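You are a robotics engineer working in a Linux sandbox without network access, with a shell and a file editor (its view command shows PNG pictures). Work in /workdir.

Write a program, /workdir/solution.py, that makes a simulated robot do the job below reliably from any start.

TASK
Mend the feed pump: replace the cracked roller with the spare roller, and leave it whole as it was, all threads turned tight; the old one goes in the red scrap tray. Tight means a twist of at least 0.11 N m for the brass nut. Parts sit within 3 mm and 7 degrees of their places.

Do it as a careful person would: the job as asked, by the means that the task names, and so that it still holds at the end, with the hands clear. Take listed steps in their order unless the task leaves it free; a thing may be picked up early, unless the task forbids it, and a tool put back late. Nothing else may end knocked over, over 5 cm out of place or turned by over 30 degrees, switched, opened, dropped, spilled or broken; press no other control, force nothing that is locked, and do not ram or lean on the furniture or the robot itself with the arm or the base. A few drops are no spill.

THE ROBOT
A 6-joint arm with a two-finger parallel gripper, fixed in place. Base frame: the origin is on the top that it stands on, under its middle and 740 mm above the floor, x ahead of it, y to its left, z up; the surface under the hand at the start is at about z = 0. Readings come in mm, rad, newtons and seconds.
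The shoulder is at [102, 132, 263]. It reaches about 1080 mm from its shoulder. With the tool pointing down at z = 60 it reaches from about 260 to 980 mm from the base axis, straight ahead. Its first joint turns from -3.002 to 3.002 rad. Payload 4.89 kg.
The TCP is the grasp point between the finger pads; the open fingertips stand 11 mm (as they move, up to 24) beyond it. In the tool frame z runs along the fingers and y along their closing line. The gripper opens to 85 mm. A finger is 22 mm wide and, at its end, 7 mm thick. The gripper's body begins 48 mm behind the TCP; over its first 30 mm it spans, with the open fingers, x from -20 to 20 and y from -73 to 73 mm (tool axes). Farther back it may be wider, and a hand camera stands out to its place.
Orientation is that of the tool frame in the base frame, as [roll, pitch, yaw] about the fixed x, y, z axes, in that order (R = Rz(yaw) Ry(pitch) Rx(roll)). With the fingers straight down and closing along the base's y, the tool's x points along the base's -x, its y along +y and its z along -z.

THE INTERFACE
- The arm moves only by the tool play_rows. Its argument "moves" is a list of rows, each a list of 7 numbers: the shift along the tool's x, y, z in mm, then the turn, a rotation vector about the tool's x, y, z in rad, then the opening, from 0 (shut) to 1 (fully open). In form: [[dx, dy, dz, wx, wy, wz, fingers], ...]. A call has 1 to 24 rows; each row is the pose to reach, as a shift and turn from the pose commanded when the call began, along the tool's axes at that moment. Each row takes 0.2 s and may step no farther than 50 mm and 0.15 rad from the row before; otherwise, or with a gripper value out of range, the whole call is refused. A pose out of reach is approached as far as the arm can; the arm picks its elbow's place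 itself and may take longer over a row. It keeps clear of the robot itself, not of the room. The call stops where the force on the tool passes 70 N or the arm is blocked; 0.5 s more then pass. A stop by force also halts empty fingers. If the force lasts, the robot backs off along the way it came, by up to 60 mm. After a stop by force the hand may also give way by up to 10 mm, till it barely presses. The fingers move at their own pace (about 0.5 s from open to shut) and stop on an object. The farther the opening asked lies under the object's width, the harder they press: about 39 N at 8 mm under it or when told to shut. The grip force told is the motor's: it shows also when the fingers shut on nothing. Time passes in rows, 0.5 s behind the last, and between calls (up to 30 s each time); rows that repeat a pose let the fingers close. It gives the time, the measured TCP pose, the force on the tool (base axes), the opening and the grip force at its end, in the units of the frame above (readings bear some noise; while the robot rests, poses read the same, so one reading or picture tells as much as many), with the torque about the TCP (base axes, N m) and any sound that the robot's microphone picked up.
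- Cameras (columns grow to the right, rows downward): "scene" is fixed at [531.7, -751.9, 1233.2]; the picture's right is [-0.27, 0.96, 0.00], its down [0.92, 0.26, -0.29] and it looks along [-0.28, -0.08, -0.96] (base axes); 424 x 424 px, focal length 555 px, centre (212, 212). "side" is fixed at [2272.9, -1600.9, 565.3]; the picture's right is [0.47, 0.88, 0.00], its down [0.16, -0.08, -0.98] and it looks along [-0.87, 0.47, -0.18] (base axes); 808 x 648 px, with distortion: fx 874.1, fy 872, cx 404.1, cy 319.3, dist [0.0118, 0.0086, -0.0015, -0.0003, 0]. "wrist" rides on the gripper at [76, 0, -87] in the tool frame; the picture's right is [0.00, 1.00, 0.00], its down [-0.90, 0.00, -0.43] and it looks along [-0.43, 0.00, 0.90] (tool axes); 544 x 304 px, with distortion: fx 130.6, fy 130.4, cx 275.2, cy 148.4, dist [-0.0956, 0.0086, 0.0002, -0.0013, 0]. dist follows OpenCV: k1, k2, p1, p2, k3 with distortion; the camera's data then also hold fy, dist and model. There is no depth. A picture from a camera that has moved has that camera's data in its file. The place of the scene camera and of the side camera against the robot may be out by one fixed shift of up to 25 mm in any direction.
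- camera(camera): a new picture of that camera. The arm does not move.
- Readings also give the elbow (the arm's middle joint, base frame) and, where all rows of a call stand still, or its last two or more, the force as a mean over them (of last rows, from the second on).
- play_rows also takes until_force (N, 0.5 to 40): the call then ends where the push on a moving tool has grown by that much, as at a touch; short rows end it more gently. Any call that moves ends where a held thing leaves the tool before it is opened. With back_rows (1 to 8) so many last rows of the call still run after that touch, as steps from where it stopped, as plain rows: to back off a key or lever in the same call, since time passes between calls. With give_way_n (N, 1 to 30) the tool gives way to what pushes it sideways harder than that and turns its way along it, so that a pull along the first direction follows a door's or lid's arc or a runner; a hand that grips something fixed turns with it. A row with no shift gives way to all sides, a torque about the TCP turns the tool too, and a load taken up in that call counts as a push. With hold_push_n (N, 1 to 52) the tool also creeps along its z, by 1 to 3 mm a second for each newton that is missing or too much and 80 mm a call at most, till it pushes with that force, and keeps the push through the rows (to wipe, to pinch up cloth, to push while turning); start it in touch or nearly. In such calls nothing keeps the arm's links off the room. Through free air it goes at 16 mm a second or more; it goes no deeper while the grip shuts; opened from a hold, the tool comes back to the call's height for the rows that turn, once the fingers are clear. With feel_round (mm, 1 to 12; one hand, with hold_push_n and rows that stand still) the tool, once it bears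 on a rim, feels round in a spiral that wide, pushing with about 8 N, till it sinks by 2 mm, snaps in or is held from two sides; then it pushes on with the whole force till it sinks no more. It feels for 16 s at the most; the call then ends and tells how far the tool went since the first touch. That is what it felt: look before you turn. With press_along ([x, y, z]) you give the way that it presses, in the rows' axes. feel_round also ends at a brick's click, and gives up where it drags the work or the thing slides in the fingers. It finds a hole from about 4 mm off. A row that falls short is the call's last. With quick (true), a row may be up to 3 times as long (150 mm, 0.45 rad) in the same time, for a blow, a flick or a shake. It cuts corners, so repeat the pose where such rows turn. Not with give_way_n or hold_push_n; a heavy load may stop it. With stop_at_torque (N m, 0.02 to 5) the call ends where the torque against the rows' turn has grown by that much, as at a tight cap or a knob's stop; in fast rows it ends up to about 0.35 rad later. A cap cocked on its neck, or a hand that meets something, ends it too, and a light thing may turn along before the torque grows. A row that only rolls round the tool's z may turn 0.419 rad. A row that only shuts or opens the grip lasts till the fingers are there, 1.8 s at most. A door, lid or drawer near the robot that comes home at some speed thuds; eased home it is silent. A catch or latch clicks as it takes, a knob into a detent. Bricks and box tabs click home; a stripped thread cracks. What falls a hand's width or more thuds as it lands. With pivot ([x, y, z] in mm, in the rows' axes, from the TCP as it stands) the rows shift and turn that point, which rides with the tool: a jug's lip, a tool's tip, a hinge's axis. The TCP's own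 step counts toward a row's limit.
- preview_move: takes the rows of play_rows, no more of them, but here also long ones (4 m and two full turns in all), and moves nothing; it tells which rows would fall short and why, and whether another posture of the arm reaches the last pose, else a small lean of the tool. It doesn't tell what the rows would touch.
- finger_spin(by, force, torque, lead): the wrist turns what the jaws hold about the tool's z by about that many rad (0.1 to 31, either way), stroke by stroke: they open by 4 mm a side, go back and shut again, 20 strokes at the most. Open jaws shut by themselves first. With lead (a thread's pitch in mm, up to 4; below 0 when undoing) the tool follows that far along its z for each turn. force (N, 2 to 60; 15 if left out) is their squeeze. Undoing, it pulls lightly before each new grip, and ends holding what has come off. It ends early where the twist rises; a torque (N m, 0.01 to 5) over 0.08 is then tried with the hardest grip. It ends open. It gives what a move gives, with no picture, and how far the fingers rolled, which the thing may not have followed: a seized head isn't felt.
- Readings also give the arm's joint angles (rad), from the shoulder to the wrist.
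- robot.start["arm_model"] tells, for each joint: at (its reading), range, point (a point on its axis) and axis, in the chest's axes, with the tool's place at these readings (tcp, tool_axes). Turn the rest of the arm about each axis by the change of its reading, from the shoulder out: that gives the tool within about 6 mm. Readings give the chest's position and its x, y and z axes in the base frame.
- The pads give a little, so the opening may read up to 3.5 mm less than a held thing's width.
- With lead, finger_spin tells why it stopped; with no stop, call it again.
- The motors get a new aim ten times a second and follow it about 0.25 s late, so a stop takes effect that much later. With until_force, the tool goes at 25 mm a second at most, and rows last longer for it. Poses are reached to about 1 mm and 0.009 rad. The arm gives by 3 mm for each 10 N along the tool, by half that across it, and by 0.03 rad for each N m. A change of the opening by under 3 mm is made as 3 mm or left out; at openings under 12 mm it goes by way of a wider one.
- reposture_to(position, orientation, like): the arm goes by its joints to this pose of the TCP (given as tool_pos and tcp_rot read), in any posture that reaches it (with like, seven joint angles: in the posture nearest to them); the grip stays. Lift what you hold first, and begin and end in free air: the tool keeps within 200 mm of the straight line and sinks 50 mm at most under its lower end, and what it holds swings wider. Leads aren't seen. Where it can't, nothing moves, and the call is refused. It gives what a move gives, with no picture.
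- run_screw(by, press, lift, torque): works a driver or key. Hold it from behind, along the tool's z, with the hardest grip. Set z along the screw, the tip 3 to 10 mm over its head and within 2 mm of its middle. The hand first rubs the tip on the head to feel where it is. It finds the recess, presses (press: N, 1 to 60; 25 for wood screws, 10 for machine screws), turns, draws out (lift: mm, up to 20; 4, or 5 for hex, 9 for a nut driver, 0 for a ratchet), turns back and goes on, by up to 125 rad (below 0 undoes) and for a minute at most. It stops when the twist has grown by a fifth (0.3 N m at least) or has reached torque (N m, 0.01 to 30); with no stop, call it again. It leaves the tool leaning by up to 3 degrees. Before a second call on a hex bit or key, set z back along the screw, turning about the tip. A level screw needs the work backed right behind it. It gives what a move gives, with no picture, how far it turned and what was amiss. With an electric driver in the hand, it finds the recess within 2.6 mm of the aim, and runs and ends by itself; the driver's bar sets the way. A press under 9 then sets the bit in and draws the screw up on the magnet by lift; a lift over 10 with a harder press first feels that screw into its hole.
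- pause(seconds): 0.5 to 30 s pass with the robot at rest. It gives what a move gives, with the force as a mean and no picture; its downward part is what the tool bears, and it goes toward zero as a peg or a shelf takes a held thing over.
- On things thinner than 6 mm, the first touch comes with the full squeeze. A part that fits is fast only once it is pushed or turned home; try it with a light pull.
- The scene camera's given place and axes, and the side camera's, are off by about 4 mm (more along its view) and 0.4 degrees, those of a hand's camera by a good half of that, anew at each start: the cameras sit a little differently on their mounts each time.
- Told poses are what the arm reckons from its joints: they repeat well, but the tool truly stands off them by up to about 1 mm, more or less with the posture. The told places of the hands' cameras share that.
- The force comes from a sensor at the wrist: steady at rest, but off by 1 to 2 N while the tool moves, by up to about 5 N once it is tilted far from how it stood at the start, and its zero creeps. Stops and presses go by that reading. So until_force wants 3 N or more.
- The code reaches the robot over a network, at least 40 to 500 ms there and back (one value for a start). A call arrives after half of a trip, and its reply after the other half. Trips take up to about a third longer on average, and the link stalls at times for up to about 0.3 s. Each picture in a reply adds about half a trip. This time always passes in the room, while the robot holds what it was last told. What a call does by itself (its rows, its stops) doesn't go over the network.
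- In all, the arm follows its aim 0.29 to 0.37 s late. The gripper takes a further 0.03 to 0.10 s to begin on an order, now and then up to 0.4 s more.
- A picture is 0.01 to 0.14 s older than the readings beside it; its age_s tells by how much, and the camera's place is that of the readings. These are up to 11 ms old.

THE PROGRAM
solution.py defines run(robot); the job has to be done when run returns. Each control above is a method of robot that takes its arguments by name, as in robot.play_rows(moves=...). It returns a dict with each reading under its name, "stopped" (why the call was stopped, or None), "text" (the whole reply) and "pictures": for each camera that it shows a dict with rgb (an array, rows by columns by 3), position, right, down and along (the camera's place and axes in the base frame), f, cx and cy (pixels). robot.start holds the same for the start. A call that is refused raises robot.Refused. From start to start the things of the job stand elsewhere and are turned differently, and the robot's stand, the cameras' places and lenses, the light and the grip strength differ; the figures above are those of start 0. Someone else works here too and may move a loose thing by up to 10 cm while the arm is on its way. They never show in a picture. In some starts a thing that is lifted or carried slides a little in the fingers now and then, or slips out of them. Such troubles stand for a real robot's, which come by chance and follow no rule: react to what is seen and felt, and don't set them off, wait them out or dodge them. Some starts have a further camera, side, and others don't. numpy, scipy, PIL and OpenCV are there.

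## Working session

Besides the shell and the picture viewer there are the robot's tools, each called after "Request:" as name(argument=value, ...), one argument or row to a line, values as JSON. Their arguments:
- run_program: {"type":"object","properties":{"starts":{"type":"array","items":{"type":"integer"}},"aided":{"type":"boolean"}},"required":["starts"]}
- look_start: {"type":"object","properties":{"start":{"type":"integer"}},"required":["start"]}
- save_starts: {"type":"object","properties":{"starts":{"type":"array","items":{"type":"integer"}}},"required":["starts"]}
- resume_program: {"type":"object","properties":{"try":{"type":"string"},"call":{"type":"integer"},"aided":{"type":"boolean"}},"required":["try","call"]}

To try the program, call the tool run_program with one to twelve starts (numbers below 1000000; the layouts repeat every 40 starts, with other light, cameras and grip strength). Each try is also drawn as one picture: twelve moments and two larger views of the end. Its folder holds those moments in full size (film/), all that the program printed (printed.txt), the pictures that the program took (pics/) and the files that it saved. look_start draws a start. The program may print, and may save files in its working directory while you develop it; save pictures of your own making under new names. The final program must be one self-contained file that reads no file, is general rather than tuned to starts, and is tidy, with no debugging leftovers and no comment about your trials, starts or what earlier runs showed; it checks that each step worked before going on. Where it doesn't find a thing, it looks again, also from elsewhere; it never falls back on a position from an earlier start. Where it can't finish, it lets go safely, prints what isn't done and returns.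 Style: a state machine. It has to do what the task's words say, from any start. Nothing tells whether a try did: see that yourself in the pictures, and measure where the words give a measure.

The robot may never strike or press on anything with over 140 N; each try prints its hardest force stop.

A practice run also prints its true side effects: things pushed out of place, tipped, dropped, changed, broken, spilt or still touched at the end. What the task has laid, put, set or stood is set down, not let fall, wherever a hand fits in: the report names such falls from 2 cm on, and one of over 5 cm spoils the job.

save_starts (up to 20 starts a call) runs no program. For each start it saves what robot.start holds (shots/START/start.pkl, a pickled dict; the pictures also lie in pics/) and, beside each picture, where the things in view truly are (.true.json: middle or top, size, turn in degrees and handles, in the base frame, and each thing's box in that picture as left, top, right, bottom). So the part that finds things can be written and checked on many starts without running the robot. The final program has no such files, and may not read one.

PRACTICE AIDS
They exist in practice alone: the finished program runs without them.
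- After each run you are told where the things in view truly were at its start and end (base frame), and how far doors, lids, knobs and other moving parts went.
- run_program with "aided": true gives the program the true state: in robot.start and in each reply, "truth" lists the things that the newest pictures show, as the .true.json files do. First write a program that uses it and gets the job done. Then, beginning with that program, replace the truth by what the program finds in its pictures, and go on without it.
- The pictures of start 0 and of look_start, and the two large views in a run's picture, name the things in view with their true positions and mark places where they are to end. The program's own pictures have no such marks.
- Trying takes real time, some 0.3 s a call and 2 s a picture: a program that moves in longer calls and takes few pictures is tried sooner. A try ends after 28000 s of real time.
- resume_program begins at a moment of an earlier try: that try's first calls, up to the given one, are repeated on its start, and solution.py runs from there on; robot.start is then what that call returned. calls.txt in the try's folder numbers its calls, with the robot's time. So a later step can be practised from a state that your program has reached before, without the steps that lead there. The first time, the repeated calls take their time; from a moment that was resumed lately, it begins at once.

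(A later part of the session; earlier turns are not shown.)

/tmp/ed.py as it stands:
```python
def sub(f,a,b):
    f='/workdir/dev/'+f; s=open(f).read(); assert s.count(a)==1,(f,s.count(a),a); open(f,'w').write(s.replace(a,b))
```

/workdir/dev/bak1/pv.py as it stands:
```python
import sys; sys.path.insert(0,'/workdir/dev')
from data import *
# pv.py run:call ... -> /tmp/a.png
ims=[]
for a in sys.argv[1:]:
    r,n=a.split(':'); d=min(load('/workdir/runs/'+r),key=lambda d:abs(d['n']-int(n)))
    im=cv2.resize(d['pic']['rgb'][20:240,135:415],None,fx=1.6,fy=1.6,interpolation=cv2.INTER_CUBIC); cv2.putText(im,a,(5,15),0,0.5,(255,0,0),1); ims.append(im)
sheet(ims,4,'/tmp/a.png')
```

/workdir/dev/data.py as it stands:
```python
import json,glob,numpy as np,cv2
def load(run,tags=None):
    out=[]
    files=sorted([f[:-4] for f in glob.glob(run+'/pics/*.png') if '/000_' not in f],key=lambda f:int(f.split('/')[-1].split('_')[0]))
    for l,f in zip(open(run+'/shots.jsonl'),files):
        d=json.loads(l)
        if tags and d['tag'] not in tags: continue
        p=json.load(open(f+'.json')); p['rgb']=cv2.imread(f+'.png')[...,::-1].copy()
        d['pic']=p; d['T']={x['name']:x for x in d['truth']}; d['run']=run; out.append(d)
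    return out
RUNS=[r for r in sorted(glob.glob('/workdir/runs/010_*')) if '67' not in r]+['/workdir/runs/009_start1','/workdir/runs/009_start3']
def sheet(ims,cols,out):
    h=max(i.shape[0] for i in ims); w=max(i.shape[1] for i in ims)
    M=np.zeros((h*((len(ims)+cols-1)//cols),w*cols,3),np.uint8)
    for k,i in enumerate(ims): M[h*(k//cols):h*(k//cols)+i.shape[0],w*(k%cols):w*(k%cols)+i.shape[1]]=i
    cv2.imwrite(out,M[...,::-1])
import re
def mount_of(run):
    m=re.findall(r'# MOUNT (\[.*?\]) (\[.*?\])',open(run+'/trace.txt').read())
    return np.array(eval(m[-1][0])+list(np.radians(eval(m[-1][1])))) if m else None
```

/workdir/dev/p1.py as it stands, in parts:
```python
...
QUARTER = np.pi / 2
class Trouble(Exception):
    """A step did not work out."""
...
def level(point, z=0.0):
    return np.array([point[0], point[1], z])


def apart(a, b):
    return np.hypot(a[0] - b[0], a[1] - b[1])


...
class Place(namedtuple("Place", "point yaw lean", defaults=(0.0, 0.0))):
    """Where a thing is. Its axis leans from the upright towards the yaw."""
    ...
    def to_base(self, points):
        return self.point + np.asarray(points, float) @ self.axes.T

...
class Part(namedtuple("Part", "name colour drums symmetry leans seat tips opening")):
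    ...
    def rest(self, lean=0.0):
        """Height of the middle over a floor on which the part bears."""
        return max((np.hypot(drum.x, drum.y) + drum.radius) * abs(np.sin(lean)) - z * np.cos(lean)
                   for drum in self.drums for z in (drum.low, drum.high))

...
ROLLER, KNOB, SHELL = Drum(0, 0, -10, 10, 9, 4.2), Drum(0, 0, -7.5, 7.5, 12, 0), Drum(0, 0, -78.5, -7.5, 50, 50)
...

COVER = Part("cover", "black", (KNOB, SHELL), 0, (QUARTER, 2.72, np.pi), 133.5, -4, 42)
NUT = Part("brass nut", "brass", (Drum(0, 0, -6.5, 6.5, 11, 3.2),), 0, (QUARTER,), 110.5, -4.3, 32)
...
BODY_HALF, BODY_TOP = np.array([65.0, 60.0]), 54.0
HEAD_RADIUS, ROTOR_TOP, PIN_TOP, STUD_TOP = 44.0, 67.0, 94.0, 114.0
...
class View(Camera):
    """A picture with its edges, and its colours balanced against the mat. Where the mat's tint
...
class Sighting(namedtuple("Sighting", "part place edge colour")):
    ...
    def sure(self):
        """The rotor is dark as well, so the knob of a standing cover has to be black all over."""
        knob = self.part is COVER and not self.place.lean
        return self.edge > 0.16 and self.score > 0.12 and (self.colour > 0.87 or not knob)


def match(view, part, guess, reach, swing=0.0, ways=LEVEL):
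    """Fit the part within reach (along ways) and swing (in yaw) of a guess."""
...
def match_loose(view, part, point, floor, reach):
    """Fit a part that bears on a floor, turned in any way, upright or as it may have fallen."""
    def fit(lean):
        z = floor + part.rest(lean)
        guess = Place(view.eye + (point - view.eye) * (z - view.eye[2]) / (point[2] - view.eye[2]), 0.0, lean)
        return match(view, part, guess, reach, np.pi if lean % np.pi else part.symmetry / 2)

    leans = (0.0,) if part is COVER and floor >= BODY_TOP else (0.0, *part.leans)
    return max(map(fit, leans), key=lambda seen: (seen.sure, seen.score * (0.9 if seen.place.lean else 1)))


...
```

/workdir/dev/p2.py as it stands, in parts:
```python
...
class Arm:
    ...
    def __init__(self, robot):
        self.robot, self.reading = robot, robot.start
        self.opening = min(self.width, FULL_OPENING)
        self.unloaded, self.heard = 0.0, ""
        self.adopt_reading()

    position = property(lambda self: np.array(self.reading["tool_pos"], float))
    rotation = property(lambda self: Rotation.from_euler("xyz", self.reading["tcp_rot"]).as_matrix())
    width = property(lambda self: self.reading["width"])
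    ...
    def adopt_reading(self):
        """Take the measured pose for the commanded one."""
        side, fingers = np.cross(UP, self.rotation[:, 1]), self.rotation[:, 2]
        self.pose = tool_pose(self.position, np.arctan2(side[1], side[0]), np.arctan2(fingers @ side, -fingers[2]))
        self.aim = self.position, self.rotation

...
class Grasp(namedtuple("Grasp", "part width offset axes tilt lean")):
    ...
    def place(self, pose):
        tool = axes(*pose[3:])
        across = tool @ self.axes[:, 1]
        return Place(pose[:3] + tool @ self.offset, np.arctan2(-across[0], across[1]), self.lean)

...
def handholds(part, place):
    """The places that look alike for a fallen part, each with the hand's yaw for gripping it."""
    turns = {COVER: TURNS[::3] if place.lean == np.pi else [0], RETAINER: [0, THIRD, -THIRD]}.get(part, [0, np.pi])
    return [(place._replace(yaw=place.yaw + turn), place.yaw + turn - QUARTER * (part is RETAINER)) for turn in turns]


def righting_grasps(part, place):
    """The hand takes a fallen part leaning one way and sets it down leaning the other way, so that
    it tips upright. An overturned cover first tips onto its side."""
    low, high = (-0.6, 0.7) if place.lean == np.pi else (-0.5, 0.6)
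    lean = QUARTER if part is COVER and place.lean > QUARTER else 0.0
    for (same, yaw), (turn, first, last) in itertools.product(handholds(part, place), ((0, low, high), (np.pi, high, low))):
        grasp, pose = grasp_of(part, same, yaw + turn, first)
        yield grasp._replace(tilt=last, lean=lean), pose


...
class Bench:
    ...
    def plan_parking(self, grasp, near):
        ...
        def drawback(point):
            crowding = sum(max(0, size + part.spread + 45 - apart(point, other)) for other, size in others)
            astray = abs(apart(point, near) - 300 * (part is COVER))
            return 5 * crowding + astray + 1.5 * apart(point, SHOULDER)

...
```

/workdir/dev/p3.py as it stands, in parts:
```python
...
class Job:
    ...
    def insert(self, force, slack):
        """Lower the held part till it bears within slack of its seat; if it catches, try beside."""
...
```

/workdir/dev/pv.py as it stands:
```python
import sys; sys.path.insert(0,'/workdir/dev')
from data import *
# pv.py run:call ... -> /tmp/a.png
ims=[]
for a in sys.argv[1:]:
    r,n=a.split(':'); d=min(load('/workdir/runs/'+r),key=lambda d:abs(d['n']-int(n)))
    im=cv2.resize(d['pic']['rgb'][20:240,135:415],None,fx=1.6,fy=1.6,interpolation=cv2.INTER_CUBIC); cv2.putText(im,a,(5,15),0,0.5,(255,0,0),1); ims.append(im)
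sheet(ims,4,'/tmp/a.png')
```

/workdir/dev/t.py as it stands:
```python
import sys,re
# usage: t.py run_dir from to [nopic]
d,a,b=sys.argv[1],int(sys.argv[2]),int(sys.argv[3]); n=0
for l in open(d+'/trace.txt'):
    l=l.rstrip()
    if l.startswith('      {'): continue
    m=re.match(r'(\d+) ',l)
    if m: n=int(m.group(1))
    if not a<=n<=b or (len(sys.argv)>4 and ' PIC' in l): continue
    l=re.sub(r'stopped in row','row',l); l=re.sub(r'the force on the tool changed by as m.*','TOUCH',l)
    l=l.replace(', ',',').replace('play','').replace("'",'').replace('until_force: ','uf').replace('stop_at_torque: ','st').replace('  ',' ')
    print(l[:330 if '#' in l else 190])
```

Request:
run_program(
  starts=[0,2,3,6,7,9,10,11],
  aided=true,
)

```text
start 0: the program ran to its end; ended at 210 s after 117 calls; force stops 0; side effects: none; picture: runs/022_start0/film.png
truly, at the start (base frame, mm): spare roller middle [64.0, -834.0, 10.0], turned -148.0 degrees; roller retainer middle [215.0, -766.0, 95.0], turned 0.0 degrees; brass nut middle [215.0, -760.0, 110.0], turned 0.0 degrees; pump cover middle [215.0, -760.0, 98.0], turned 0.0 degrees; cracked roller middle [215.0, -783.0, 77.0], turned 0.0 degrees; red scrap tray inside top [485.0, -765.0, 4.0], turned 0.0 degrees; thumb nut middle [447.0, -200.0, 8.0], turned 180.0 degrees
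truly, at the end (base frame, mm): spare roller middle [64.0, -834.0, 10.0], turned -148.0 degrees; pump roller middle [235.0, -749.0, 77.0], turned -1.0 degrees; pump roller middle [195.0, -749.0, 77.0], turned -5.0 degrees; roller retainer middle [215.0, -766.0, 95.0], turned 0.0 degrees; brass nut middle [215.0, -760.0, 110.0], turned 0.0 degrees; pump cover middle [-134.0, -704.0, 51.0], turned -85.0 degrees; cracked roller middle [215.0, -783.0, 77.0], turned 0.0 degrees; red scrap tray inside top [485.0, -765.0, 4.0], turned 0.0 degrees; pump leaflet middle [-70.0, -555.0, 133.0], turned 2.0 degrees; feed pump middle [215.0, -766.0, 57.0], turned 0.0 degrees; temperature probe middle [-67.0, -414.0, 61.0], turned 180.0 degrees; oxygen probe middle [-19.0, -414.0, 61.0], turned 180.0 degrees; acidity probe middle [29.0, -414.0, 61.0], turned 180.0 degrees; air sparger middle [76.0, -415.0, 71.0], turned 180.0 degrees; probe holder middle [5.0, -390.0, 18.0], turned -180.0 degrees
Could not take the cover off: the arm stopped on its way (the held thing left the tool)
Could not press the cover home: there is no room for the arm
Could not press the cover home: there is no room for the arm
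Could not press the cover home: there is no room for the arm
Could not press the cover home: there is no room for the arm
Could not press the cover home: there is no room for the arm
Could not press the cover home: there is no room for the arm
Could not press the cover home: there is no room for the arm
Not done: press the cover home; take the cover off; press the cover home; take the cover off; press the cover home; take the hand clear

start 2: the program ran to its end; ended at 207 s after 152 calls; force stops 0; side effects: none; picture: runs/022_start2/film.png
truly, at the start (base frame, mm): spare roller middle [64.0, -795.0, 10.0], turned 118.0 degrees; pump roller middle [285.0, -698.0, 77.0], turned 0.0 degrees; pump roller middle [245.0, -698.0, 77.0], turned 0.0 degrees; roller retainer middle [265.0, -715.0, 95.0], turned 0.0 degrees; brass nut middle [265.0, -710.0, 110.0], turned 0.0 degrees; pump cover middle [265.0, -710.0, 98.0], turned 0.0 degrees; cracked roller middle [265.0, -733.0, 77.0], turned 0.0 degrees; red scrap tray inside top [535.0, -715.0, 4.0], turned 0.0 degrees; fermenter leaflet middle [430.0, -513.0, 133.0], turned 180.0 degrees; air sparger middle [126.0, -365.0, 71.0], turned 180.0 degrees; fermenter vessel middle [255.0, -250.0, 68.0], turned -180.0 degrees; harvest tube middle [103.0, -316.0, 63.0], turned -180.0 degrees; head plate middle [565.0, -295.0, 16.0], turned 180.0 degrees; acidity probe middle [79.0, -364.0, 61.0], turned 180.0 degrees; stirrer shaft middle [55.0, -316.0, 72.0], turned -180.0 degrees; feed pump middle [265.0, -716.0, 57.0], turned 0.0 degrees
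truly, at the end (base frame, mm): spare roller middle [64.0, -795.0, 10.0], turned 118.0 degrees; pump roller middle [285.0, -698.0, 77.0], turned 0.0 degrees; pump roller middle [245.0, -698.0, 77.0], turned 0.0 degrees; roller retainer middle [265.0, -715.0, 95.0], turned 0.0 degrees; brass nut middle [265.0, -710.0, 110.0], turned 0.0 degrees; pump cover middle [142.0, -723.0, 65.0], turned 0.0 degrees; cracked roller middle [265.0, -733.0, 77.0], turned 0.0 degrees; red scrap tray inside top [535.0, -715.0, 4.0], turned 0.0 degrees; feed pump middle [265.0, -716.0, 57.0], turned 0.0 degrees; pump leaflet middle [-28.0, -534.0, 133.0], turned 0.0 degrees; air sparger middle [126.0, -365.0, 71.0], turned 180.0 degrees; acidity probe middle [79.0, -364.0, 61.0], turned 180.0 degrees; oxygen probe middle [31.0, -364.0, 61.0], turned 180.0 degrees; fermenter leaflet middle [430.0, -513.0, 133.0], turned 180.0 degrees; temperature probe middle [-17.0, -364.0, 61.0], turned 180.0 degrees; harvest tube middle [103.0, -316.0, 63.0], turned -180.0 degrees
Could not press the cover home: the arm stopped on its way (the held thing left the tool)
Could not press the cover home: the fingers met something on their way to the cover
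Could not press the cover home: the fingers met something on their way to the cover
Could not press the cover home: the fingers met something on their way to the cover
Could not press the cover home: the cover is no longer where it was seen
Could not press the cover home: the fingers met something on their way to the cover
Could not press the cover home: the fingers met something on their way to the cover
Not done: press the cover home; take the cover off; press the cover home; take the cover off; press the cover home; take the hand clear

start 3: the program ran to its end; ended at 525 s after 309 calls; force stops 0; side effects: none; picture: runs/022_start3/film.png
truly, at the start (base frame, mm): spare roller middle [805.0, -43.0, 10.0], turned 43.0 degrees; pump roller middle [748.0, 185.0, 77.0], turned 90.0 degrees; pump roller middle [748.0, 145.0, 77.0], turned 90.0 degrees; roller retainer middle [766.0, 165.0, 95.0], turned 90.0 degrees; brass nut middle [760.0, 165.0, 110.0], turned 90.0 degrees; pump cover middle [760.0, 165.0, 98.0], turned 90.0 degrees; cracked roller middle [783.0, 165.0, 77.0], turned 90.0 degrees; red scrap tray inside top [765.0, 435.0, 4.0], turned 90.0 degrees; head plate middle [345.0, 465.0, 16.0], turned -90.0 degrees; thumb nut middle [200.0, 397.0, 8.0], turned -90.0 degrees; fermenter leaflet middle [564.0, 330.0, 133.0], turned -90.0 degrees; fermenter vessel middle [300.0, 155.0, 68.0], turned -90.0 degrees; impeller middle [172.0, 215.0, 9.0], turned -90.0 degrees
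truly, at the end (base frame, mm): spare roller middle [1002.0, 31.0, 10.0], turned 35.0 degrees; pump roller middle [748.0, 185.0, 77.0], turned 89.0 degrees; pump roller middle [747.0, 146.0, 77.0], turned 90.0 degrees; roller retainer middle [765.0, 165.0, 95.0], turned 90.0 degrees; brass nut middle [759.0, 165.0, 110.0], turned 90.0 degrees; pump cover middle [759.0, 165.0, 98.0], turned -129.0 degrees; cracked roller middle [782.0, 165.0, 77.0], turned 90.0 degrees; red scrap tray inside top [765.0, 435.0, 4.0], turned 90.0 degrees; feed pump middle [765.0, 165.0, 57.0], turned 90.0 degrees; fermenter leaflet middle [564.0, 330.0, 133.0], turned -90.0 degrees; scrap tray middle [765.0, 435.0, 11.0], turned 90.0 degrees; pump leaflet middle [559.0, -126.0, 133.0], turned 87.0 degrees
Could not take the cover off: the arm stopped on its way (the held thing left the tool)
Could not free the hand and look round again: the fingers did not close on the cover
Could not press the cover home: the arm stopped on its way (the held thing left the tool)
Could not press the cover home: the arm stopped on its way (the held thing left the tool)
Could not free the hand and look round again: the fingers did not close on the cover
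Could not press the cover home: the arm stopped on its way (the held thing left the tool)
The pump is mended.

start 6: the program ran to its end; ended at 831 s after 419 calls; force stops 0; side effects: none; picture: runs/022_start6/film.png
truly, at the start (base frame, mm): spare roller middle [527.0, -645.0, 10.0], turned -78.0 degrees; pump roller middle [625.0, -434.0, 77.0], turned 45.0 degrees; pump roller middle [596.0, -462.0, 77.0], turned 45.0 degrees; roller retainer middle [623.0, -460.0, 95.0], turned 45.0 degrees; brass nut middle [619.0, -456.0, 110.0], turned 45.0 degrees; pump cover middle [619.0, -456.0, 98.0], turned 45.0 degrees; cracked roller middle [635.0, -472.0, 77.0], turned 45.0 degrees; red scrap tray inside top [813.0, -269.0, 4.0], turned 45.0 degrees; fermenter leaflet middle [597.0, -201.0, 133.0], turned -135.0 degrees; air sparger middle [277.0, -311.0, 71.0], turned -135.0 degrees; fermenter vessel middle [286.0, -138.0, 68.0], turned -135.0 degrees; harvest tube middle [225.0, -292.0, 63.0], turned -135.0 degrees; acidity probe middle [242.0, -343.0, 61.0], turned -135.0 degrees; head plate middle [537.0, 49.0, 16.0], turned -135.0 degrees; impeller middle [238.0, -5.0, 9.0], turned -135.0 degrees; stirrer shaft middle [192.0, -326.0, 72.0], turned -135.0 degrees
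truly, at the end (base frame, mm): spare roller middle [669.0, -705.0, 10.0], turned -173.0 degrees; pump roller middle [623.0, -434.0, 77.0], turned 45.0 degrees; pump roller middle [596.0, -461.0, 77.0], turned 45.0 degrees; roller retainer middle [622.0, -460.0, 95.0], turned 45.0 degrees; brass nut middle [618.0, -456.0, 110.0], turned 45.0 degrees; pump cover middle [618.0, -456.0, 98.0], turned -49.0 degrees; cracked roller middle [634.0, -472.0, 77.0], turned 45.0 degrees; red scrap tray inside top [813.0, -269.0, 4.0], turned 45.0 degrees; feed pump middle [622.0, -460.0, 57.0], turned 45.0 degrees; fermenter leaflet middle [597.0, -201.0, 133.0], turned -135.0 degrees; scrap tray middle [813.0, -269.0, 11.0], turned 45.0 degrees; pump leaflet middle [280.0, -525.0, 133.0], turned 41.0 degrees
Could not take the cover off: the arm stopped on its way (the held thing left the tool)
Could not free the hand and look round again: the arm stopped on its way (the held thing left the tool)
Could not free the hand and look round again: the arm stopped on its way (the held thing left the tool)
Could not free the hand and look round again: the arm stopped on its way (stopped in row 3: the held thing left the tool; the commanded pose is now the measured one)
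Could not press the cover home: the arm stopped on its way (the held thing left the tool)
The pump is mended.

start 7: the program ran to its end; ended at 447 s after 280 calls; force stops 0; side effects: none; picture: runs/022_start7/film.png
truly, at the start (base frame, mm): spare roller middle [47.0, -860.0, 10.0], turned -165.0 degrees; pump roller middle [185.0, -749.0, 77.0], turned 0.0 degrees; pump roller middle [145.0, -749.0, 77.0], turned 0.0 degrees; roller retainer middle [165.0, -766.0, 95.0], turned 0.0 degrees; brass nut middle [165.0, -760.0, 110.0], turned 0.0 degrees; pump cover middle [165.0, -760.0, 98.0], turned 0.0 degrees; cracked roller middle [165.0, -783.0, 77.0], turned 0.0 degrees; red scrap tray inside top [435.0, -765.0, 4.0], turned 0.0 degrees; air sparger middle [26.0, -415.0, 71.0], turned 180.0 degrees; acidity probe middle [-21.0, -414.0, 61.0], turned 180.0 degrees; harvest tube middle [3.0, -366.0, 63.0], turned -180.0 degrees; pump leaflet middle [-117.0, -572.0, 133.0], turned -4.0 degrees; oxygen probe middle [-69.0, -414.0, 61.0], turned 180.0 degrees; stirrer shaft middle [-45.0, -366.0, 72.0], turned -180.0 degrees; temperature probe middle [-117.0, -414.0, 61.0], turned 180.0 degrees; exhaust condenser middle [-93.0, -366.0, 54.0], turned -180.0 degrees
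truly, at the end (base frame, mm): spare roller middle [47.0, -860.0, 10.0], turned -165.0 degrees; pump roller middle [185.0, -748.0, 77.0], turned 0.0 degrees; pump roller middle [145.0, -748.0, 77.0], turned 0.0 degrees; roller retainer middle [164.0, -766.0, 95.0], turned 0.0 degrees; brass nut middle [165.0, -760.0, 110.0], turned 0.0 degrees; pump cover middle [54.0, -1001.0, 43.0], turned -158.0 degrees; cracked roller middle [165.0, -783.0, 77.0], turned 0.0 degrees; red scrap tray inside top [435.0, -765.0, 4.0], turned 0.0 degrees; feed pump middle [165.0, -766.0, 57.0], turned 0.0 degrees; pump leaflet middle [-117.0, -572.0, 133.0], turned -4.0 degrees; fermenter leaflet middle [330.0, -564.0, 133.0], turned 180.0 degrees; air sparger middle [26.0, -415.0, 71.0], turned 180.0 degrees; scrap tray middle [435.0, -765.0, 11.0], turned 0.0 degrees; acidity probe middle [-21.0, -414.0, 61.0], turned 180.0 degrees; harvest tube middle [3.0, -366.0, 63.0], turned -180.0 degrees
Could not take the cover off: the arm stopped on its way (the held thing left the tool)
Could not free the hand and look round again: the arm stopped on its way (stopped in row 4: the held thing left the tool; the commanded pose is now the measured one)
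Could not press the cover home: the arm fell short of its goal
Could not press the cover home: the arm stopped on its way (the held thing left the tool)
Could not press the cover home: the arm stopped on its way (the held thing left the tool)
Could not free the hand and look round again: the fingers did not close on the cover
Could not free the hand and look round again: the fingers did not close on the cover
Could not free the hand and look round again: the fingers did not close on the cover
Could not free the hand and look round again: the cover is not to be seen
Not done: press the cover home; take the cover off; press the cover home; take the cover off; press the cover home; take the hand clear

start 9: the program ran to its end; ended at 565 s after 364 calls; force stops 0; side effects: fp cover was dropped, not set down; picture: runs/022_start9/film.png
truly, at the start (base frame, mm): spare roller middle [116.0, -835.0, 10.0], turned 58.0 degrees; pump roller middle [235.0, -749.0, 77.0], turned 0.0 degrees; pump roller middle [195.0, -749.0, 77.0], turned 0.0 degrees; roller retainer middle [215.0, -766.0, 95.0], turned 0.0 degrees; brass nut middle [215.0, -760.0, 110.0], turned 0.0 degrees; pump cover middle [215.0, -760.0, 98.0], turned 0.0 degrees; cracked roller middle [215.0, -783.0, 77.0], turned 0.0 degrees; red scrap tray inside top [485.0, -765.0, 4.0], turned 0.0 degrees; fermenter leaflet middle [380.0, -564.0, 133.0], turned 180.0 degrees; head plate middle [515.0, -345.0, 16.0], turned 180.0 degrees; fermenter vessel middle [205.0, -300.0, 68.0], turned -180.0 degrees; air sparger middle [76.0, -415.0, 71.0], turned 180.0 degrees; thumb nut middle [447.0, -200.0, 8.0], turned 180.0 degrees; harvest tube middle [53.0, -366.0, 63.0], turned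 -180.0 degrees; feed pump middle [215.0, -766.0, 57.0], turned 0.0 degrees; scrap tray middle [485.0, -765.0, 11.0], turned 0.0 degrees
truly, at the end (base frame, mm): spare roller middle [215.0, -921.0, 10.0], turned 53.0 degrees; pump roller middle [235.0, -748.0, 77.0], turned -1.0 degrees; pump roller middle [195.0, -748.0, 77.0], turned 0.0 degrees; roller retainer middle [214.0, -765.0, 95.0], turned 0.0 degrees; brass nut middle [215.0, -760.0, 110.0], turned 0.0 degrees; pump cover middle [215.0, -760.0, 98.0], turned 165.0 degrees; cracked roller middle [215.0, -782.0, 77.0], turned 0.0 degrees; red scrap tray inside top [485.0, -765.0, 4.0], turned 0.0 degrees; feed pump middle [215.0, -766.0, 57.0], turned 0.0 degrees; fermenter leaflet middle [380.0, -564.0, 133.0], turned 180.0 degrees; scrap tray middle [485.0, -765.0, 11.0], turned 0.0 degrees; pump leaflet middle [-65.0, -577.0, 133.0], turned 1.0 degrees
Could not take the cover off: the arm stopped on its way (the held thing left the tool)
Could not press the cover home: the arm stopped on its way (the held thing left the tool)
Could not take the cover off: the arm stopped on its way (the held thing left the tool)
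Could not free the hand and look round again: the fingers did not close on the cover
Could not press the cover home: the arm stopped on its way (the held thing left the tool)
Could not take the cover off: the arm stopped on its way (stopped in row 5: the held thing left the tool; the commanded pose is now the measured one)
The pump is mended.

start 10: the program ran to its end; ended at 228 s after 145 calls; force stops 0; side effects: none; picture: runs/022_start10/film.png
truly, at the start (base frame, mm): spare roller middle [505.0, -660.0, 10.0], turned 170.0 degrees; pump roller middle [589.0, -469.0, 77.0], turned 45.0 degrees; pump roller middle [561.0, -497.0, 77.0], turned 45.0 degrees; roller retainer middle [587.0, -496.0, 95.0], turned 45.0 degrees; brass nut middle [583.0, -492.0, 110.0], turned 45.0 degrees; pump cover middle [583.0, -492.0, 98.0], turned 45.0 degrees; cracked roller middle [600.0, -508.0, 77.0], turned 45.0 degrees; red scrap tray inside top [778.0, -304.0, 4.0], turned 45.0 degrees; air sparger middle [241.0, -346.0, 71.0], turned -135.0 degrees; harvest tube middle [190.0, -327.0, 63.0], turned -135.0 degrees; acidity probe middle [207.0, -378.0, 61.0], turned -135.0 degrees; oxygen probe middle [173.0, -412.0, 61.0], turned -135.0 degrees; stirrer shaft middle [156.0, -361.0, 72.0], turned -135.0 degrees; temperature probe middle [139.0, -446.0, 61.0], turned -135.0 degrees; exhaust condenser middle [122.0, -395.0, 54.0], turned -135.0 degrees; probe holder middle [173.0, -378.0, 18.0], turned -135.0 degrees
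truly, at the end (base frame, mm): spare roller middle [505.0, -660.0, 10.0], turned 170.0 degrees; pump roller middle [589.0, -469.0, 77.0], turned 45.0 degrees; pump roller middle [561.0, -497.0, 77.0], turned 45.0 degrees; roller retainer middle [587.0, -496.0, 95.0], turned 45.0 degrees; brass nut middle [583.0, -492.0, 110.0], turned 45.0 degrees; pump cover middle [501.0, -586.0, 65.0], turned 48.0 degrees; cracked roller middle [599.0, -508.0, 77.0], turned 45.0 degrees; red scrap tray inside top [778.0, -304.0, 4.0], turned 45.0 degrees; feed pump middle [587.0, -496.0, 57.0], turned 45.0 degrees; pump leaflet middle [272.0, -608.0, 133.0], turned 45.0 degrees; air sparger middle [241.0, -346.0, 71.0], turned -135.0 degrees; acidity probe middle [207.0, -378.0, 61.0], turned -135.0 degrees; oxygen probe middle [173.0, -412.0, 61.0], turned -135.0 degrees; fermenter leaflet middle [561.0, -236.0, 133.0], turned -135.0 degrees; temperature probe middle [139.0, -446.0, 61.0], turned -135.0 degrees; harvest tube middle [190.0, -327.0, 63.0], turned -135.0 degrees
Could not take the cover off: the arm stopped on its way (the held thing left the tool)
Could not press the cover home: the cover is no longer where it was seen
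Could not press the cover home: the cover is no longer where it was seen
Could not press the cover home: the fingers met something on their way to the cover
Could not press the cover home: the fingers met something on their way to the cover
Could not press the cover home: the cover is no longer where it was seen
Could not press the cover home: the cover is no longer where it was seen
Could not press the cover home: the cover is no longer where it was seen
Not done: press the cover home; take the cover off; press the cover home; take the cover off; press the cover home; take the hand clear

start 11: the program ran to its end; ended at 405 s after 246 calls; force stops 1, the hardest at 80 N; side effects: none; picture: runs/022_start11/film.png
truly, at the start (base frame, mm): spare roller middle [100.0, -896.0, 10.0], turned 149.0 degrees; pump roller middle [185.0, -749.0, 77.0], turned 0.0 degrees; pump roller middle [145.0, -749.0, 77.0], turned 0.0 degrees; roller retainer middle [165.0, -766.0, 95.0], turned 0.0 degrees; brass nut middle [165.0, -760.0, 110.0], turned 0.0 degrees; pump cover middle [165.0, -760.0, 98.0], turned 0.0 degrees; cracked roller middle [165.0, -783.0, 77.0], turned 0.0 degrees; red scrap tray inside top [435.0, -765.0, 4.0], turned 0.0 degrees; pump leaflet middle [-137.0, -593.0, 133.0], turned 3.0 degrees
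truly, at the end (base frame, mm): spare roller middle [100.0, -896.0, 10.0], turned 149.0 degrees; pump roller middle [185.0, -749.0, 77.0], turned 0.0 degrees; pump roller middle [145.0, -748.0, 77.0], turned 0.0 degrees; roller retainer middle [165.0, -766.0, 95.0], turned 0.0 degrees; brass nut middle [165.0, -760.0, 110.0], turned 0.0 degrees; pump cover middle [47.0, -778.0, 43.0], turned 168.0 degrees; cracked roller middle [165.0, -783.0, 77.0], turned 0.0 degrees; red scrap tray inside top [435.0, -765.0, 4.0], turned 0.0 degrees; feed pump middle [165.0, -766.0, 57.0], turned 0.0 degrees; pump leaflet middle [-137.0, -593.0, 133.0], turned 3.0 degrees
Could not take the cover off: the arm stopped on its way (the held thing left the tool)
Could not press the cover home: the arm fell short of its goal
Could not press the cover home: the arm stopped on its way (stopped in row 1: the force on the tool passed its limit at 80 N (the readings are from after the stop); the commanded pose is now the measured one)
Could not press the cover home: the arm fell short of its goal
Could not free the hand and look round again: the arm stopped on its way (stopped in row 4: the held thing left the tool; the commanded pose is now the measured one)
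Could not press the cover home: the arm stopped on its way (the held thing left the tool)
Could not press the cover home: the arm stopped on its way (the held thing left the tool)
Could not press the cover home: the arm stopped on its way (the held thing left the tool)
Not done: press the cover home; take the cover off; press the cover home; take the cover off; press the cover home; take the hand clear
```

```bash
cd /workdir; for s in 0 2 10 ; do echo == $s; python3 dev/k.py 022_start$s cover | head -14; done 2>&1 | cut -c1-190; echo == 11; python3 dev/k.py 022_start11 cover | cut -c1-230 | head -24
```

```text
== 0
0  <41 DROP cover [-68.0, -12.0, 210.0]> <41 arm stopped on its way (the held t>
44 h[-3,-56,340] [-349,56,51]t90
46 h[-2,-75,213]  eat:.28/.30
48 h[-3,-56,340] 
50 h[-1,-53,226]  0.0:.25/.68
52 h[-25,-92,226]  0.0:.29/.80
54 h[-295,-23,158]  0.0:.11/.69 1.6:.24/.35 2.7:.09/.36 3.1:.05/.22
56 h[-193,-101,220] 
58 h[-11,-83,226]  0.0:.25/.68
60 h[-43,-93,213]  0.0:.23/.54
62 h[-337,-11,158]  0.0:.08/.62 1.6:.10/.33 2.7:.11/.31 3.1:.08/.24
64 h[-317,-21,158]  0.0:.18/.87 1.6:.52/1.00 2.7:.20/.47 3.1:.15/.41
66 h[-2,-75,156]  ght:.56/1.00
68 h[-314,-17,163]  0.0:.15/.95 1.6:.49/.99 2.7:.21/.45 3.1:.12/.41 PICK <68 TROUBLE there is no room for the a>
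== 2
2  <66 DROP cover [-113.0, -17.0, 188.0]> <66 arm stopped on its way (the held t>
69 h[-2,-56,340] [-125,-13,65]t36
71 h[-2,-72,212]  eat:.19/.42
73 h[-2,-56,339] 
75 h[-162,-90,158]  0.0:.17/.96 1.6:.18/.68 2.7:.19/.46 3.1:.11/.34
77 h[-1,-71,155]  ght:.62/1.00
79 h[-151,-88,123]  0.0:.27/.96 1.6:.15/.75 2.7:.20/.52 3.1:.10/.48 PICK
82 h[-147,-13,130]  ake:.20/.99 (85 touch [-147,-14,115]) <85 fingers met something on their way>
87 h[0,-55,338] [-124,-13,65]t36
89 h[-147,-89,123]  0.0:.21/.98 1.6:.20/.67 2.7:.22/.49 3.1:.13/.50
91 h[-1,-72,154]  ght:.58/1.00
93 h[-148,-89,123]  0.0:.28/.95 1.6:.14/.72 2.7:.19/.52 3.1:.13/.45 PICK
96 h[-148,-13,130]  ake:.21/1.00 (98 touch [-147,-13,117]) <98 fingers met something on their way>
100 h[0,-56,339] 
== 10
10  <42 DROP cover [-113.0, -18.0, 165.0]> <42 arm stopped on its way (the held t>
45 h[-2,-56,340] [-126,-10,65]t35
47 h[-3,-76,213]  eat:.15/.34
49 h[-2,-56,340] 
51 h[-167,-90,158]  0.0:.09/1.00 1.6:.10/.68 2.7:.11/.53 3.1:.06/.47
53 h[-181,-92,158]  0.0:.09/.03 1.6:.08/.12 2.7:.09/.24 3.1:.07/.10
55 h[-155,-90,158]  0.0:.29/.99 1.6:.15/.71 2.7:.18/.58 3.1:.12/.56
57 h[-5,-76,155]  ght:.57/1.00
59 h[-147,-86,123]  0.0:.22/1.00 1.6:.13/.83 2.7:.17/.54 3.1:.11/.50 PICK
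62 h[-148,-10,130]  ake:.22/1.00 <62 cover is no longer where it was se>
64 h[-2,-56,339] 
66 h[-149,-87,123]  0.0:.27/.98 1.6:.09/.80 2.7:.16/.52 3.1:.13/.49
68 h[-4,-76,155]  ght:.55/1.00
70 h[-149,-86,124]  0.0:.22/.98 1.6:.11/.74 2.7:.17/.53 3.1:.13/.48 PICK
== 11
11  <41 DROP cover [-93.0, -16.0, 210.0]> <41 arm stopped on its way (the held t>
44 h[-5,-55,339] [-301,-22,43]t180
46 h[-1,-74,212]  eat:.27/.23
48 h[-5,-56,339] 
50 h[-303,-98,160]  0.0:.09/.76 1.6:.18/.59 2.7:.16/.43 3.1:.50/.97
52 h[-3,-74,155]  ght:.52/1.00
54 h[-299,-98,125]  0.0:.09/.96 1.6:.16/.55 2.7:.17/.44 3.1:.55/1.00 PICK SET_ (67 touch [-107,-86,76])
74 h[-186,-112,163] [-131,-26,51]t90 0.0:.15/.00 1.6:.17/.26 2.7:.13/.13 3.1:.09/.02
76 h[-5,-56,340] 
78 h[-26,-92,226]  0.0:.29/.67
80 h[0,-54,225]  0.0:.18/.70
82 h[-79,-92,158]  0.0:.17/.69 1.6:.21/.74 2.7:.12/.55 3.1:.09/.47 PICK <86 arm fell short of its goal>
89 h[-6,-56,340] [-132,-15,51]t90
91 h[-76,-88,164]  0.0:.16/.66 1.6:.24/.63 2.7:.14/.61 3.1:.12/.48
93 h[-2,-75,155]  ght:.52/1.00
95 h[-74,-86,164]  0.0:.16/.67 1.6:.20/.72 2.7:.12/.58 3.1:.13/.50 PICK (100 touch [-114,1,110]) <100 arm stopped on its way (stopped in>
103 h[-5,-56,340] [-143,-7,51]t90
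105 h[-74,-81,164]  0.0:.19/.17 1.6:.20/.38 2.7:.15/.42 3.1:.08/.30
107 h[-4,-56,341] 
109 h[-137,-122,159]  0.0:.11/.19 1.6:.24/.51 2.7:.17/.22 3.1:.11/.22
111 h[-2,-75,156]  ght:.57/1.00
113 h[-133,-124,124]  0.0:.13/.26 1.6:.19/.39 2.7:.17/.22 3.1:.12/.32
115 h[-5,-56,341] 
117 h[-131,-123,159]  0.0:.23/.26 1.6:.21/.52 2.7:.15/.33 3.1:.10/.27
```

```bash
cd /workdir && python3 dev/t.py runs/022_start11 83 88 | cut -c1-250; python3 dev/t.py runs/022_start11 96 102 | cut -c1-250; python3 dev/k.py 022_start11 cover 117 246 | cut -c1-200 | grep -v "^[0-9]* h\[-*[0-9],-5[0-9],3[34][0-9]\] $" | head -24; python3 dev/pv.py 022_start11:82 022_start11:95 022_start2:79 022_start10:59
```

```text
83 2 t140 p[86.7,-852.0,158.5] F[0.65,0.63,0.31] Tz0.0 w42.1 J-0.127 T0.01
84 1 t143 p[87.2,-852.5,184.7] F[0.0,0.7,0.2] Tz0.0 w42.1 J-0.127 T0.01
85 14 t146 p[47.4,-774.2,125.3] F[2.6,-1.5,10.2] Tz0.03 w42.4 J1.122 T0.60
86 1 t147 p[46.8,-774.9,125.2] F[3.1,-2.4,20.2] Tz0.04 w43.2 J1.124 T0.60
  # TROUBLE the arm fell short of its goal
  # STATE recover
87 14 t151 p[160.4,-817.2,327.7] F[-0.7,0.5,0.2] Tz-0.01 w42.1 J-0.044 T0.02
88 1 t152 p[159.3,-816.1,339.7] F[0.1,0.5,0.5] Tz-0.01 w42.1 J-0.044 T0.00
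96 2 t160 p[91.3,-845.5,163.9] F[-0.31,0.64,0.59] Tz-0.02 w42.1 J-0.124 T0.00
97 2 t164 p[91.3,-845.5,240.1] F[0.2,0.5,0.2] Tz-0.01 w42.1 J-0.122 T0.00
98 15 t167 p[48.8,-761.8,124.8] F[1.9,-1.8,9.0] Tz0.02 w42.4 J1.236 T0.60
99 1 t168 p[49.1,-765.1,115.0] F[9.3,0.0,38.5] Tz0.04 w49.1 J1.23 T0.61
100 1 t169 p[50.6,-759.4,110.0] F[-1.1,1.7,2.6] Tz-0.07 w42.4 J1.246 T0.62 row 1: the force on the tool passed its limit at 80 N (the readings are from af
  # TROUBLE the arm stopped on its way (row 1: the force on the tool passed its limit at 80 N (the readings are from after the stop); the commanded pose is now the measured one)
  # STATE recover
101 2 t170 p[51.4,-759.3,185.6] F[0.2,0.7,0.3] Tz-0.05 w42.1 J1.239 T0.62
102 15 t174 p[160.2,-815.7,340.1] F[0.1,0.2,0.4] Tz-0.01 w42.1 J-0.045 T0.01
11 
117 h[-131,-123,159] [-143,-7,51]t90 0.0:.23/.26 1.6:.21/.52 2.7:.15/.33 3.1:.10/.27
119 h[-123,-123,159]  0.0:.11/.41 1.6:.32/.52 2.7:.15/.33 3.1:.16/.27 PICK <123 arm fell short of its goal> (124 slip [-111,-52,137]) <124 arm stopped on its way (stopped in>
126 h[-5,-56,340] [-145,-10,51]t90
128 h[-136,-123,124]  0.0:.12/.28 1.6:.22/.42 2.7:.17/.29 3.1:.08/.26
132 h[-1,-50,225]  0.0:.27/.74
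134 h[-26,-93,226]  0.0:.25/.58
136 h[-128,-122,158]  0.0:.15/.27 1.6:.14/.57 2.7:.14/.31 3.1:.14/.24
138 h[-135,-122,158]  0.0:.11/.30 1.6:.14/.57 2.7:.12/.36 3.1:.12/.24
140 h[-196,-102,220] 
142 h[-170,-56,159]  0.0:.19/.86 1.6:.46/.93 2.7:.24/.44 3.1:.15/.43
144 h[-2,-75,155]  ght:.53/1.00
146 h[-174,-64,164]  0.0:.17/.89 1.6:.48/.96 2.7:.24/.51 3.1:.18/.46 PICK SET_ (159 touch [-318,-39,64])
164 h[-325,-113,124] [-362,-36,51]t90 0.0:.17/.84 1.6:.52/1.00 2.7:.19/.37 3.1:.15/.36 PICK SET_ (177 touch [-184,-38,113])
182 h[-186,-112,124] [-149,-61,43]t0 0.0:.14/.00 1.6:.20/.08 2.7:.12/.09 3.1:.08/.11
186 h[-150,-136,159]  0.0:.60/1.00 1.6:.19/.68 2.7:.13/.39 3.1:.15/.35 PICK
189 h[-149,-61,131]  ake:.33/1.00 <197 DROP cover [-92.0, -44.0, 210.0]> <197 arm stopped on its way (the held t>
201 h[-6,-55,340] [-190,-37,43]t0
203 h[-1,-73,213]  eat:.32/.30
207 h[-192,-112,158]  0.0:.63/1.00 1.6:.20/.72 2.7:.13/.45 3.1:.18/.33
209 h[-1,-73,155]  ght:.54/1.00
211 h[-190,-112,123]  0.0:.51/1.00 1.6:.14/.71 2.7:.16/.36 3.1:.15/.33 PICK
214 h[-190,-36,130]  ake:.37/1.00 <222 DROP cover [-120.0, -28.0, 136.0]> <222 arm stopped on its way (the held t>
225 h[-6,-56,341] [-118,-13,43]t0
```

View /tmp/a.png

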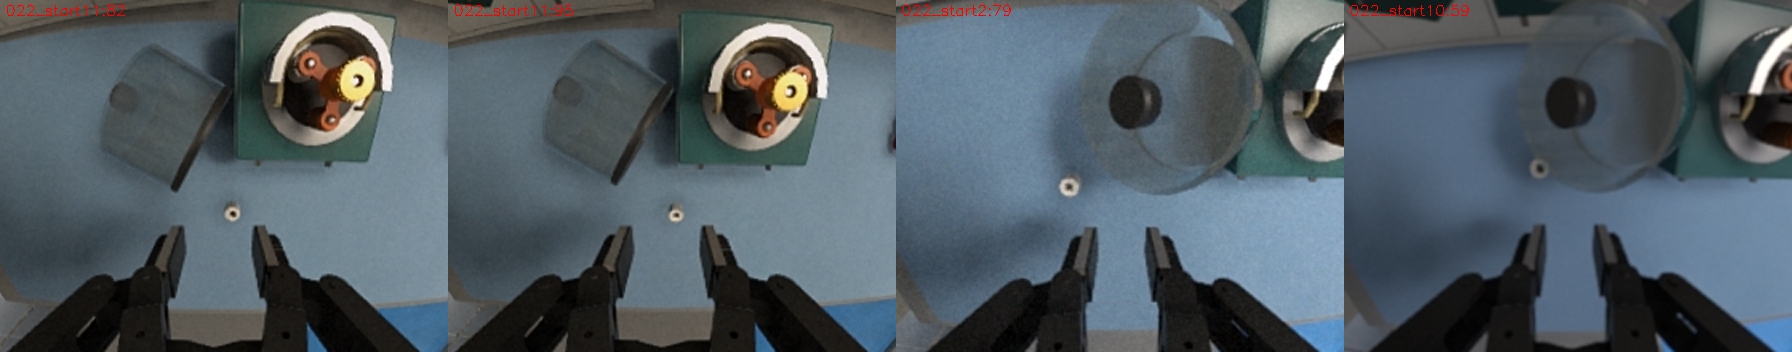

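```bash
cd /workdir && python3 - <<'E'
exec(open('/tmp/ed.py').read())
sub('p1.py','''        """The rotor is dark as well, so the knob of a standing cover has to be black all over."""
        knob = self.part is COVER and not self.place.lean
        return self.edge > 0.16 and self.score > 0.12 and (self.colour > 0.87 or not knob)
''','''        """The bench has other dark things, so more is asked of the cover."""
        if self.part is COVER and not (self.score > 0.2 if self.place.lean else self.colour > 0.87):
            return False
        return self.edge > 0.16 and self.score > 0.12
''')
sub('p1.py','''(KNOB, SHELL), 0, (QUARTER, 2.72, np.pi),''','''(KNOB, SHELL), 0, (0.62, QUARTER, 2.72, np.pi),''')
sub('p2.py','''            self.adopt_reading()
        raise Trouble("the arm fell short of its goal")''','''            self.adopt_reading()
            if np.linalg.norm(self.reading["force"]) > 8:
                raise Trouble("the hand met something on its way")
        raise Trouble("the arm fell short of its goal")''')
sub('p2.py','''    lean = QUARTER if part is COVER and place.lean > QUARTER else 0.0
    for (same, yaw), (turn, first, last) in itertools.product(handholds(part, place), ((0, low, high), (np.pi, high, low))):
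''','''    lean, swing = QUARTER if part is COVER and place.lean > QUARTER else 0.0, min(place.lean, high - low)
    swings = (0, low, low + swing), (np.pi, high, high - swing)
    for (same, yaw), (turn, first, last) in itertools.product(handholds(part, place), swings):
''')
sub('p2.py','''            astray = abs(apart(point, near) - 300 * (part is COVER))
''','''            astray = abs(apart(point, self.pump.point) - 300) if part is COVER else apart(point, near)
''')
E
cat > /tmp/fc2.py <<'E'
import sys,pickle,time,re; sys.path.insert(0,'/workdir/dev')
from data import *
exec(open('/workdir/dev/p1.py').read())
for a in sys.argv[1:]:
    r,ns=a.split(':'); run=f'/workdir/runs/{r}'; s=r.split('start')[1]; m=mount_of(run); shots=load(run)
    T={x['name']:x for x in json.load(open(f'/workdir/shots/{s}/pics/000_scene.true.json'))['things']}
    F=Place(level(T['pump cover']['centre']),np.radians(T['pump cover']['yaw']))
    st=json.load(open(sorted(glob.glob(run+'/state_*.json'))[0])); tint=np.array(st['tint'])
    for n in map(int,ns.split(',')):
        d=[x for x in shots if x['n']==n][0]; v=View(d['pic'],m,tint); t=d['T']['pump cover']; res=[]; floor=0 if t['centre'][2]<80 else ROTOR_TOP
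        for l in (0.0,.3,*COVER.leans):
            g=Place(level(v.eye,(54 if floor and l else floor)+COVER.rest(l)),0.,l)
            q=match(v,COVER,g,10,np.pi if l%np.pi else 0); res.append(f"{q.edge:.2f}/{q.colour:.2f} d{np.linalg.norm(q.place.to_base([0,0,-35.5])-t['centre']):.0f}")
        print(r,n,t['tilt'],res,flush=True)
E
(python3 /tmp/fc2.py 022_start2:75,79,89,93 022_start10:55,59,66,70 > /tmp/o1 &  python3 /tmp/fc2.py 021_start7:49 022_start11:207,211 > /tmp/o2; wait); cat /tmp/o1 /tmp/o2; for s in 3 7 9; do python3 dev/k.py 022_start$s cover | grep -B2 "did not close" | cut -c1-170 | head -12; done
```

```text
022_start2 75 36 ['0.16/0.89 d34', '0.21/0.84 d36', '0.21/0.60 d47', '0.12/0.60 d23', '0.11/0.54 d25', '0.11/0.29 d35']
022_start2 79 36 ['0.25/0.95 d31', '0.37/0.92 d12', '0.45/0.80 d3', '0.16/0.70 d18', '0.20/0.51 d20', '0.15/0.50 d29']
022_start2 89 36 ['0.28/0.99 d32', '0.39/0.97 d13', '0.42/0.82 d2', '0.13/0.70 d18', '0.22/0.48 d23', '0.18/0.48 d29']
022_start2 93 36 ['0.23/0.94 d32', '0.38/0.96 d13', '0.41/0.78 d2', '0.15/0.71 d19', '0.19/0.52 d24', '0.11/0.50 d28']
022_start10 55 35 ['0.28/0.98 d31', '0.27/0.96 d33', '0.28/0.74 d2', '0.12/0.69 d19', '0.15/0.49 d23', '0.13/0.51 d29']
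022_start10 59 35 ['0.17/1.00 d32', '0.42/1.00 d13', '0.36/0.83 d2', '0.13/0.83 d30', '0.19/0.53 d25', '0.12/0.47 d24']
022_start10 66 35 ['0.26/0.98 d31', '0.41/0.98 d13', '0.34/0.78 d2', '0.13/0.68 d19', '0.16/0.52 d24', '0.12/0.48 d24']
022_start10 70 35 ['0.23/0.98 d31', '0.40/0.98 d13', '0.34/0.89 d3', '0.11/0.74 d20', '0.16/0.52 d24', '0.11/0.48 d24']
021_start7 49 20 ['0.46/1.00 d14', '0.42/1.00 d25', '0.31/0.71 d11', '0.13/0.81 d13', '0.16/0.68 d15', '0.11/0.47 d19']
022_start11 207 0 ['0.63/1.00 d1', '0.22/1.00 d18', '0.20/0.79 d33', '0.19/0.72 d32', '0.11/0.46 d21', '0.18/0.33 d7']
022_start11 211 0 ['0.52/1.00 d0', '0.34/0.99 d16', '0.24/0.75 d32', '0.12/0.80 d42', '0.15/0.35 d12', '0.14/0.33 d8']
48 h[-4,-61,340] 
50 h[-353,-80,160]  0.0:.10/.37 1.6:.18/.01 2.7:.12/.15 3.1:.08/.06
52 h[-27,-90,226]  0.0:.31/.91 PICK <57 fingers did not close on the cover>
--
188 h[-3,-76,212]  eat:.23/.35
190 h[-4,-61,340] 
192 h[-24,-92,225]  0.0:.25/.93 PICK <200 fingers did not close on the cover>
198 h[-1,-74,213]  eat:.23/.41
200 h[-2,-55,340] 
202 h[-27,-90,226]  0.0:.30/.88 PICK <207 fingers did not close on the cover>
--
213 h[-23,-90,191]  0.0:.24/.84
215 h[-2,-55,340] 
217 h[-26,-91,225]  0.0:.23/.89 PICK <222 fingers did not close on the cover>
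226 h[-1,-55,339] 
228 h[-21,-91,190]  0.0:.25/.88 PICK <233 fingers did not close on the cover>
208 h[-194,-104,221] 
210 h[-14,-82,226]  0.0:.28/.77
212 h[-19,-82,226]  0.0:.33/.88 PICK <218 fingers did not close on the cover>
```

```bash
cd /workdir && python3 - <<'E'
exec(open('/tmp/ed.py').read())
sub('p1.py','''    """Fit a part that bears on a floor, turned in any way, upright or as it may have fallen."""''','''    """Fit a part that bears on a floor, turned in any way, upright or as it may have fallen.
    On the pump the cover can only stand, and its knob must be blacker than the rotor below it."""''')
sub('p1.py','''    leans = (0.0,) if part is COVER and floor >= BODY_TOP else (0.0, *part.leans)
    return max(map(fit, leans), key=lambda seen: (seen.sure, seen.score * (0.9 if seen.place.lean else 1)))
''','''    if part is COVER and floor >= BODY_TOP:
        seen = fit(0.0)
        return seen._replace(colour=seen.colour ** 3)
    bias = 1.1 if part is COVER else 0.9
    return max(map(fit, (0.0, *part.leans)), key=lambda seen: (seen.sure, seen.score * bias ** bool(seen.place.lean)))
''')
E
python3 -c "print(.87**(1/3))"; python3 dev/k.py 022_start7 cover 130 280 | cut -c1-200 | grep -v "^[0-9]* h\[-*[0-9],-5[0-9],3[34][0-9]\] $" | head -40;  python3 dev/k.py 022_start9 cover 240 370 | cut -c1-220 | grep  "DROP\|SET"
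```

```text
0.954640270936004
7 
130 h[-2,-55,341] [-270,-56,43]t0
132 h[-269,-96,159]  0.0:.54/1.00 1.6:.14/.78 2.7:.15/.33 3.1:.16/.38 PICK
135 h[-270,-56,130]  ake:.41/1.00 <143 DROP cover [-99.0, -25.0, 210.0]> <143 arm stopped on its way (the held t>
147 h[-1,-55,340] [-386,-87,51]t90
149 h[0,-75,212]  eat:.25/.36
153 h[-320,-39,158]  0.0:.08/.00 1.6:.08/.14 2.7:.09/.16 3.1:.09/.18
155 h[-313,-36,158]  0.0:.11/.00 1.6:.13/.19 2.7:.11/.24 3.1:.10/.22
157 h[-357,-81,158]  0.0:.18/.91 1.6:.48/.83 2.7:.24/.52 3.1:.23/.47
159 h[1,-75,155]  ght:.58/1.00
161 h[-352,-79,162]  0.0:.24/.84 1.6:.45/.86 2.7:.25/.57 3.1:.23/.47 PICK SET_ (173 touch [-259,-39,113])
178 h[-262,-113,124] [-207,-91,43]t0 0.0:.07/.00 1.6:.07/.08 2.7:.05/.09 3.1:.05/.01
182 h[-209,-132,159]  0.0:.57/1.00 1.6:.15/.84 2.7:.16/.41 3.1:.15/.38 PICK
185 h[-208,-92,131]  ake:.42/1.00 <192 DROP cover [-61.0, -80.0, 210.0]> <192 arm stopped on its way (the held t>
196 h[-1,-54,340] [-111,-241,43]t0
198 h[-1,-74,213]  eat:.23/.41
202 h[-27,-90,226]  0.0:.30/.88 PICK <207 fingers did not close on the cover>
213 h[-23,-90,191]  0.0:.24/.84
217 h[-26,-91,225]  0.0:.23/.89 PICK <222 fingers did not close on the cover>
228 h[-21,-91,190]  0.0:.25/.88 PICK <233 fingers did not close on the cover>
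239 h[-20,-93,191]  0.0:.26/.74
243 h[0,-53,226]  0.0:.18/.65
245 h[-23,-90,226]  0.0:.21/.85
247 h[-39,-15,159]  0.0:.13/.81 1.6:.04/.66 2.7:.10/.65 3.1:.07/.60
249 h[-2,-15,159]  0.0:.12/.84 1.6:.16/.53 2.7:.08/.68 3.1:.08/.65
251 h[-191,-102,220] 
253 h[-12,-81,226]  0.0:.24/.74
255 h[-17,-83,226]  0.0:.30/.76
257 h[-45,-92,213]  0.0:.12/.63
259 h[-65,-92,159]  0.0:.13/.00 1.6:.19/.34 2.7:.12/.36 3.1:.08/.29
261 h[189,-80,220] 
263 h[64,-15,158]  0.0:.17/.53 1.6:.07/.50 2.7:.09/.53 3.1:.09/.41
265 h[27,-16,213]  0.0:.12/.90
267 h[-75,-106,159]  0.0:.12/.11 1.6:.16/.13 2.7:.07/.07 3.1:.09/.10
269 h[-62,-110,159]  0.0:.14/.12 1.6:.09/.09 2.7:.11/.08 3.1:.06/.12
271 h[-1,-105,221] 
273 h[-8,-35,212]  0.0:.25/.58
275 h[-28,-16,159]  0.0:.13/.83 1.6:.10/.53 2.7:.11/.61 3.1:.08/.62
277 h[21,-85,226]  0.0:.28/.60
279 h[-65,-16,159]  0.0:.12/.76 1.6:.12/.62 2.7:.12/.58 3.1:.09/.54 <279 cover is not to be seen>
248 h[-290,-54,123]  0.0:.18/.75 1.6:.48/.99 2.7:.18/.48 3.1:.10/.44 PICK SET_ (261 touch [-240,-40,113])
273 h[-212,-52,130]  ake:.29/.99 <281 DROP cover [-100.0, -26.0, 210.0]> <281 arm stopped on its way (the held t>
321 h[0,0,187]  ake:.37/1.00 SET_ (331 slip [-302,-38,118]) <331 arm stopped on its way (stopped in>
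```

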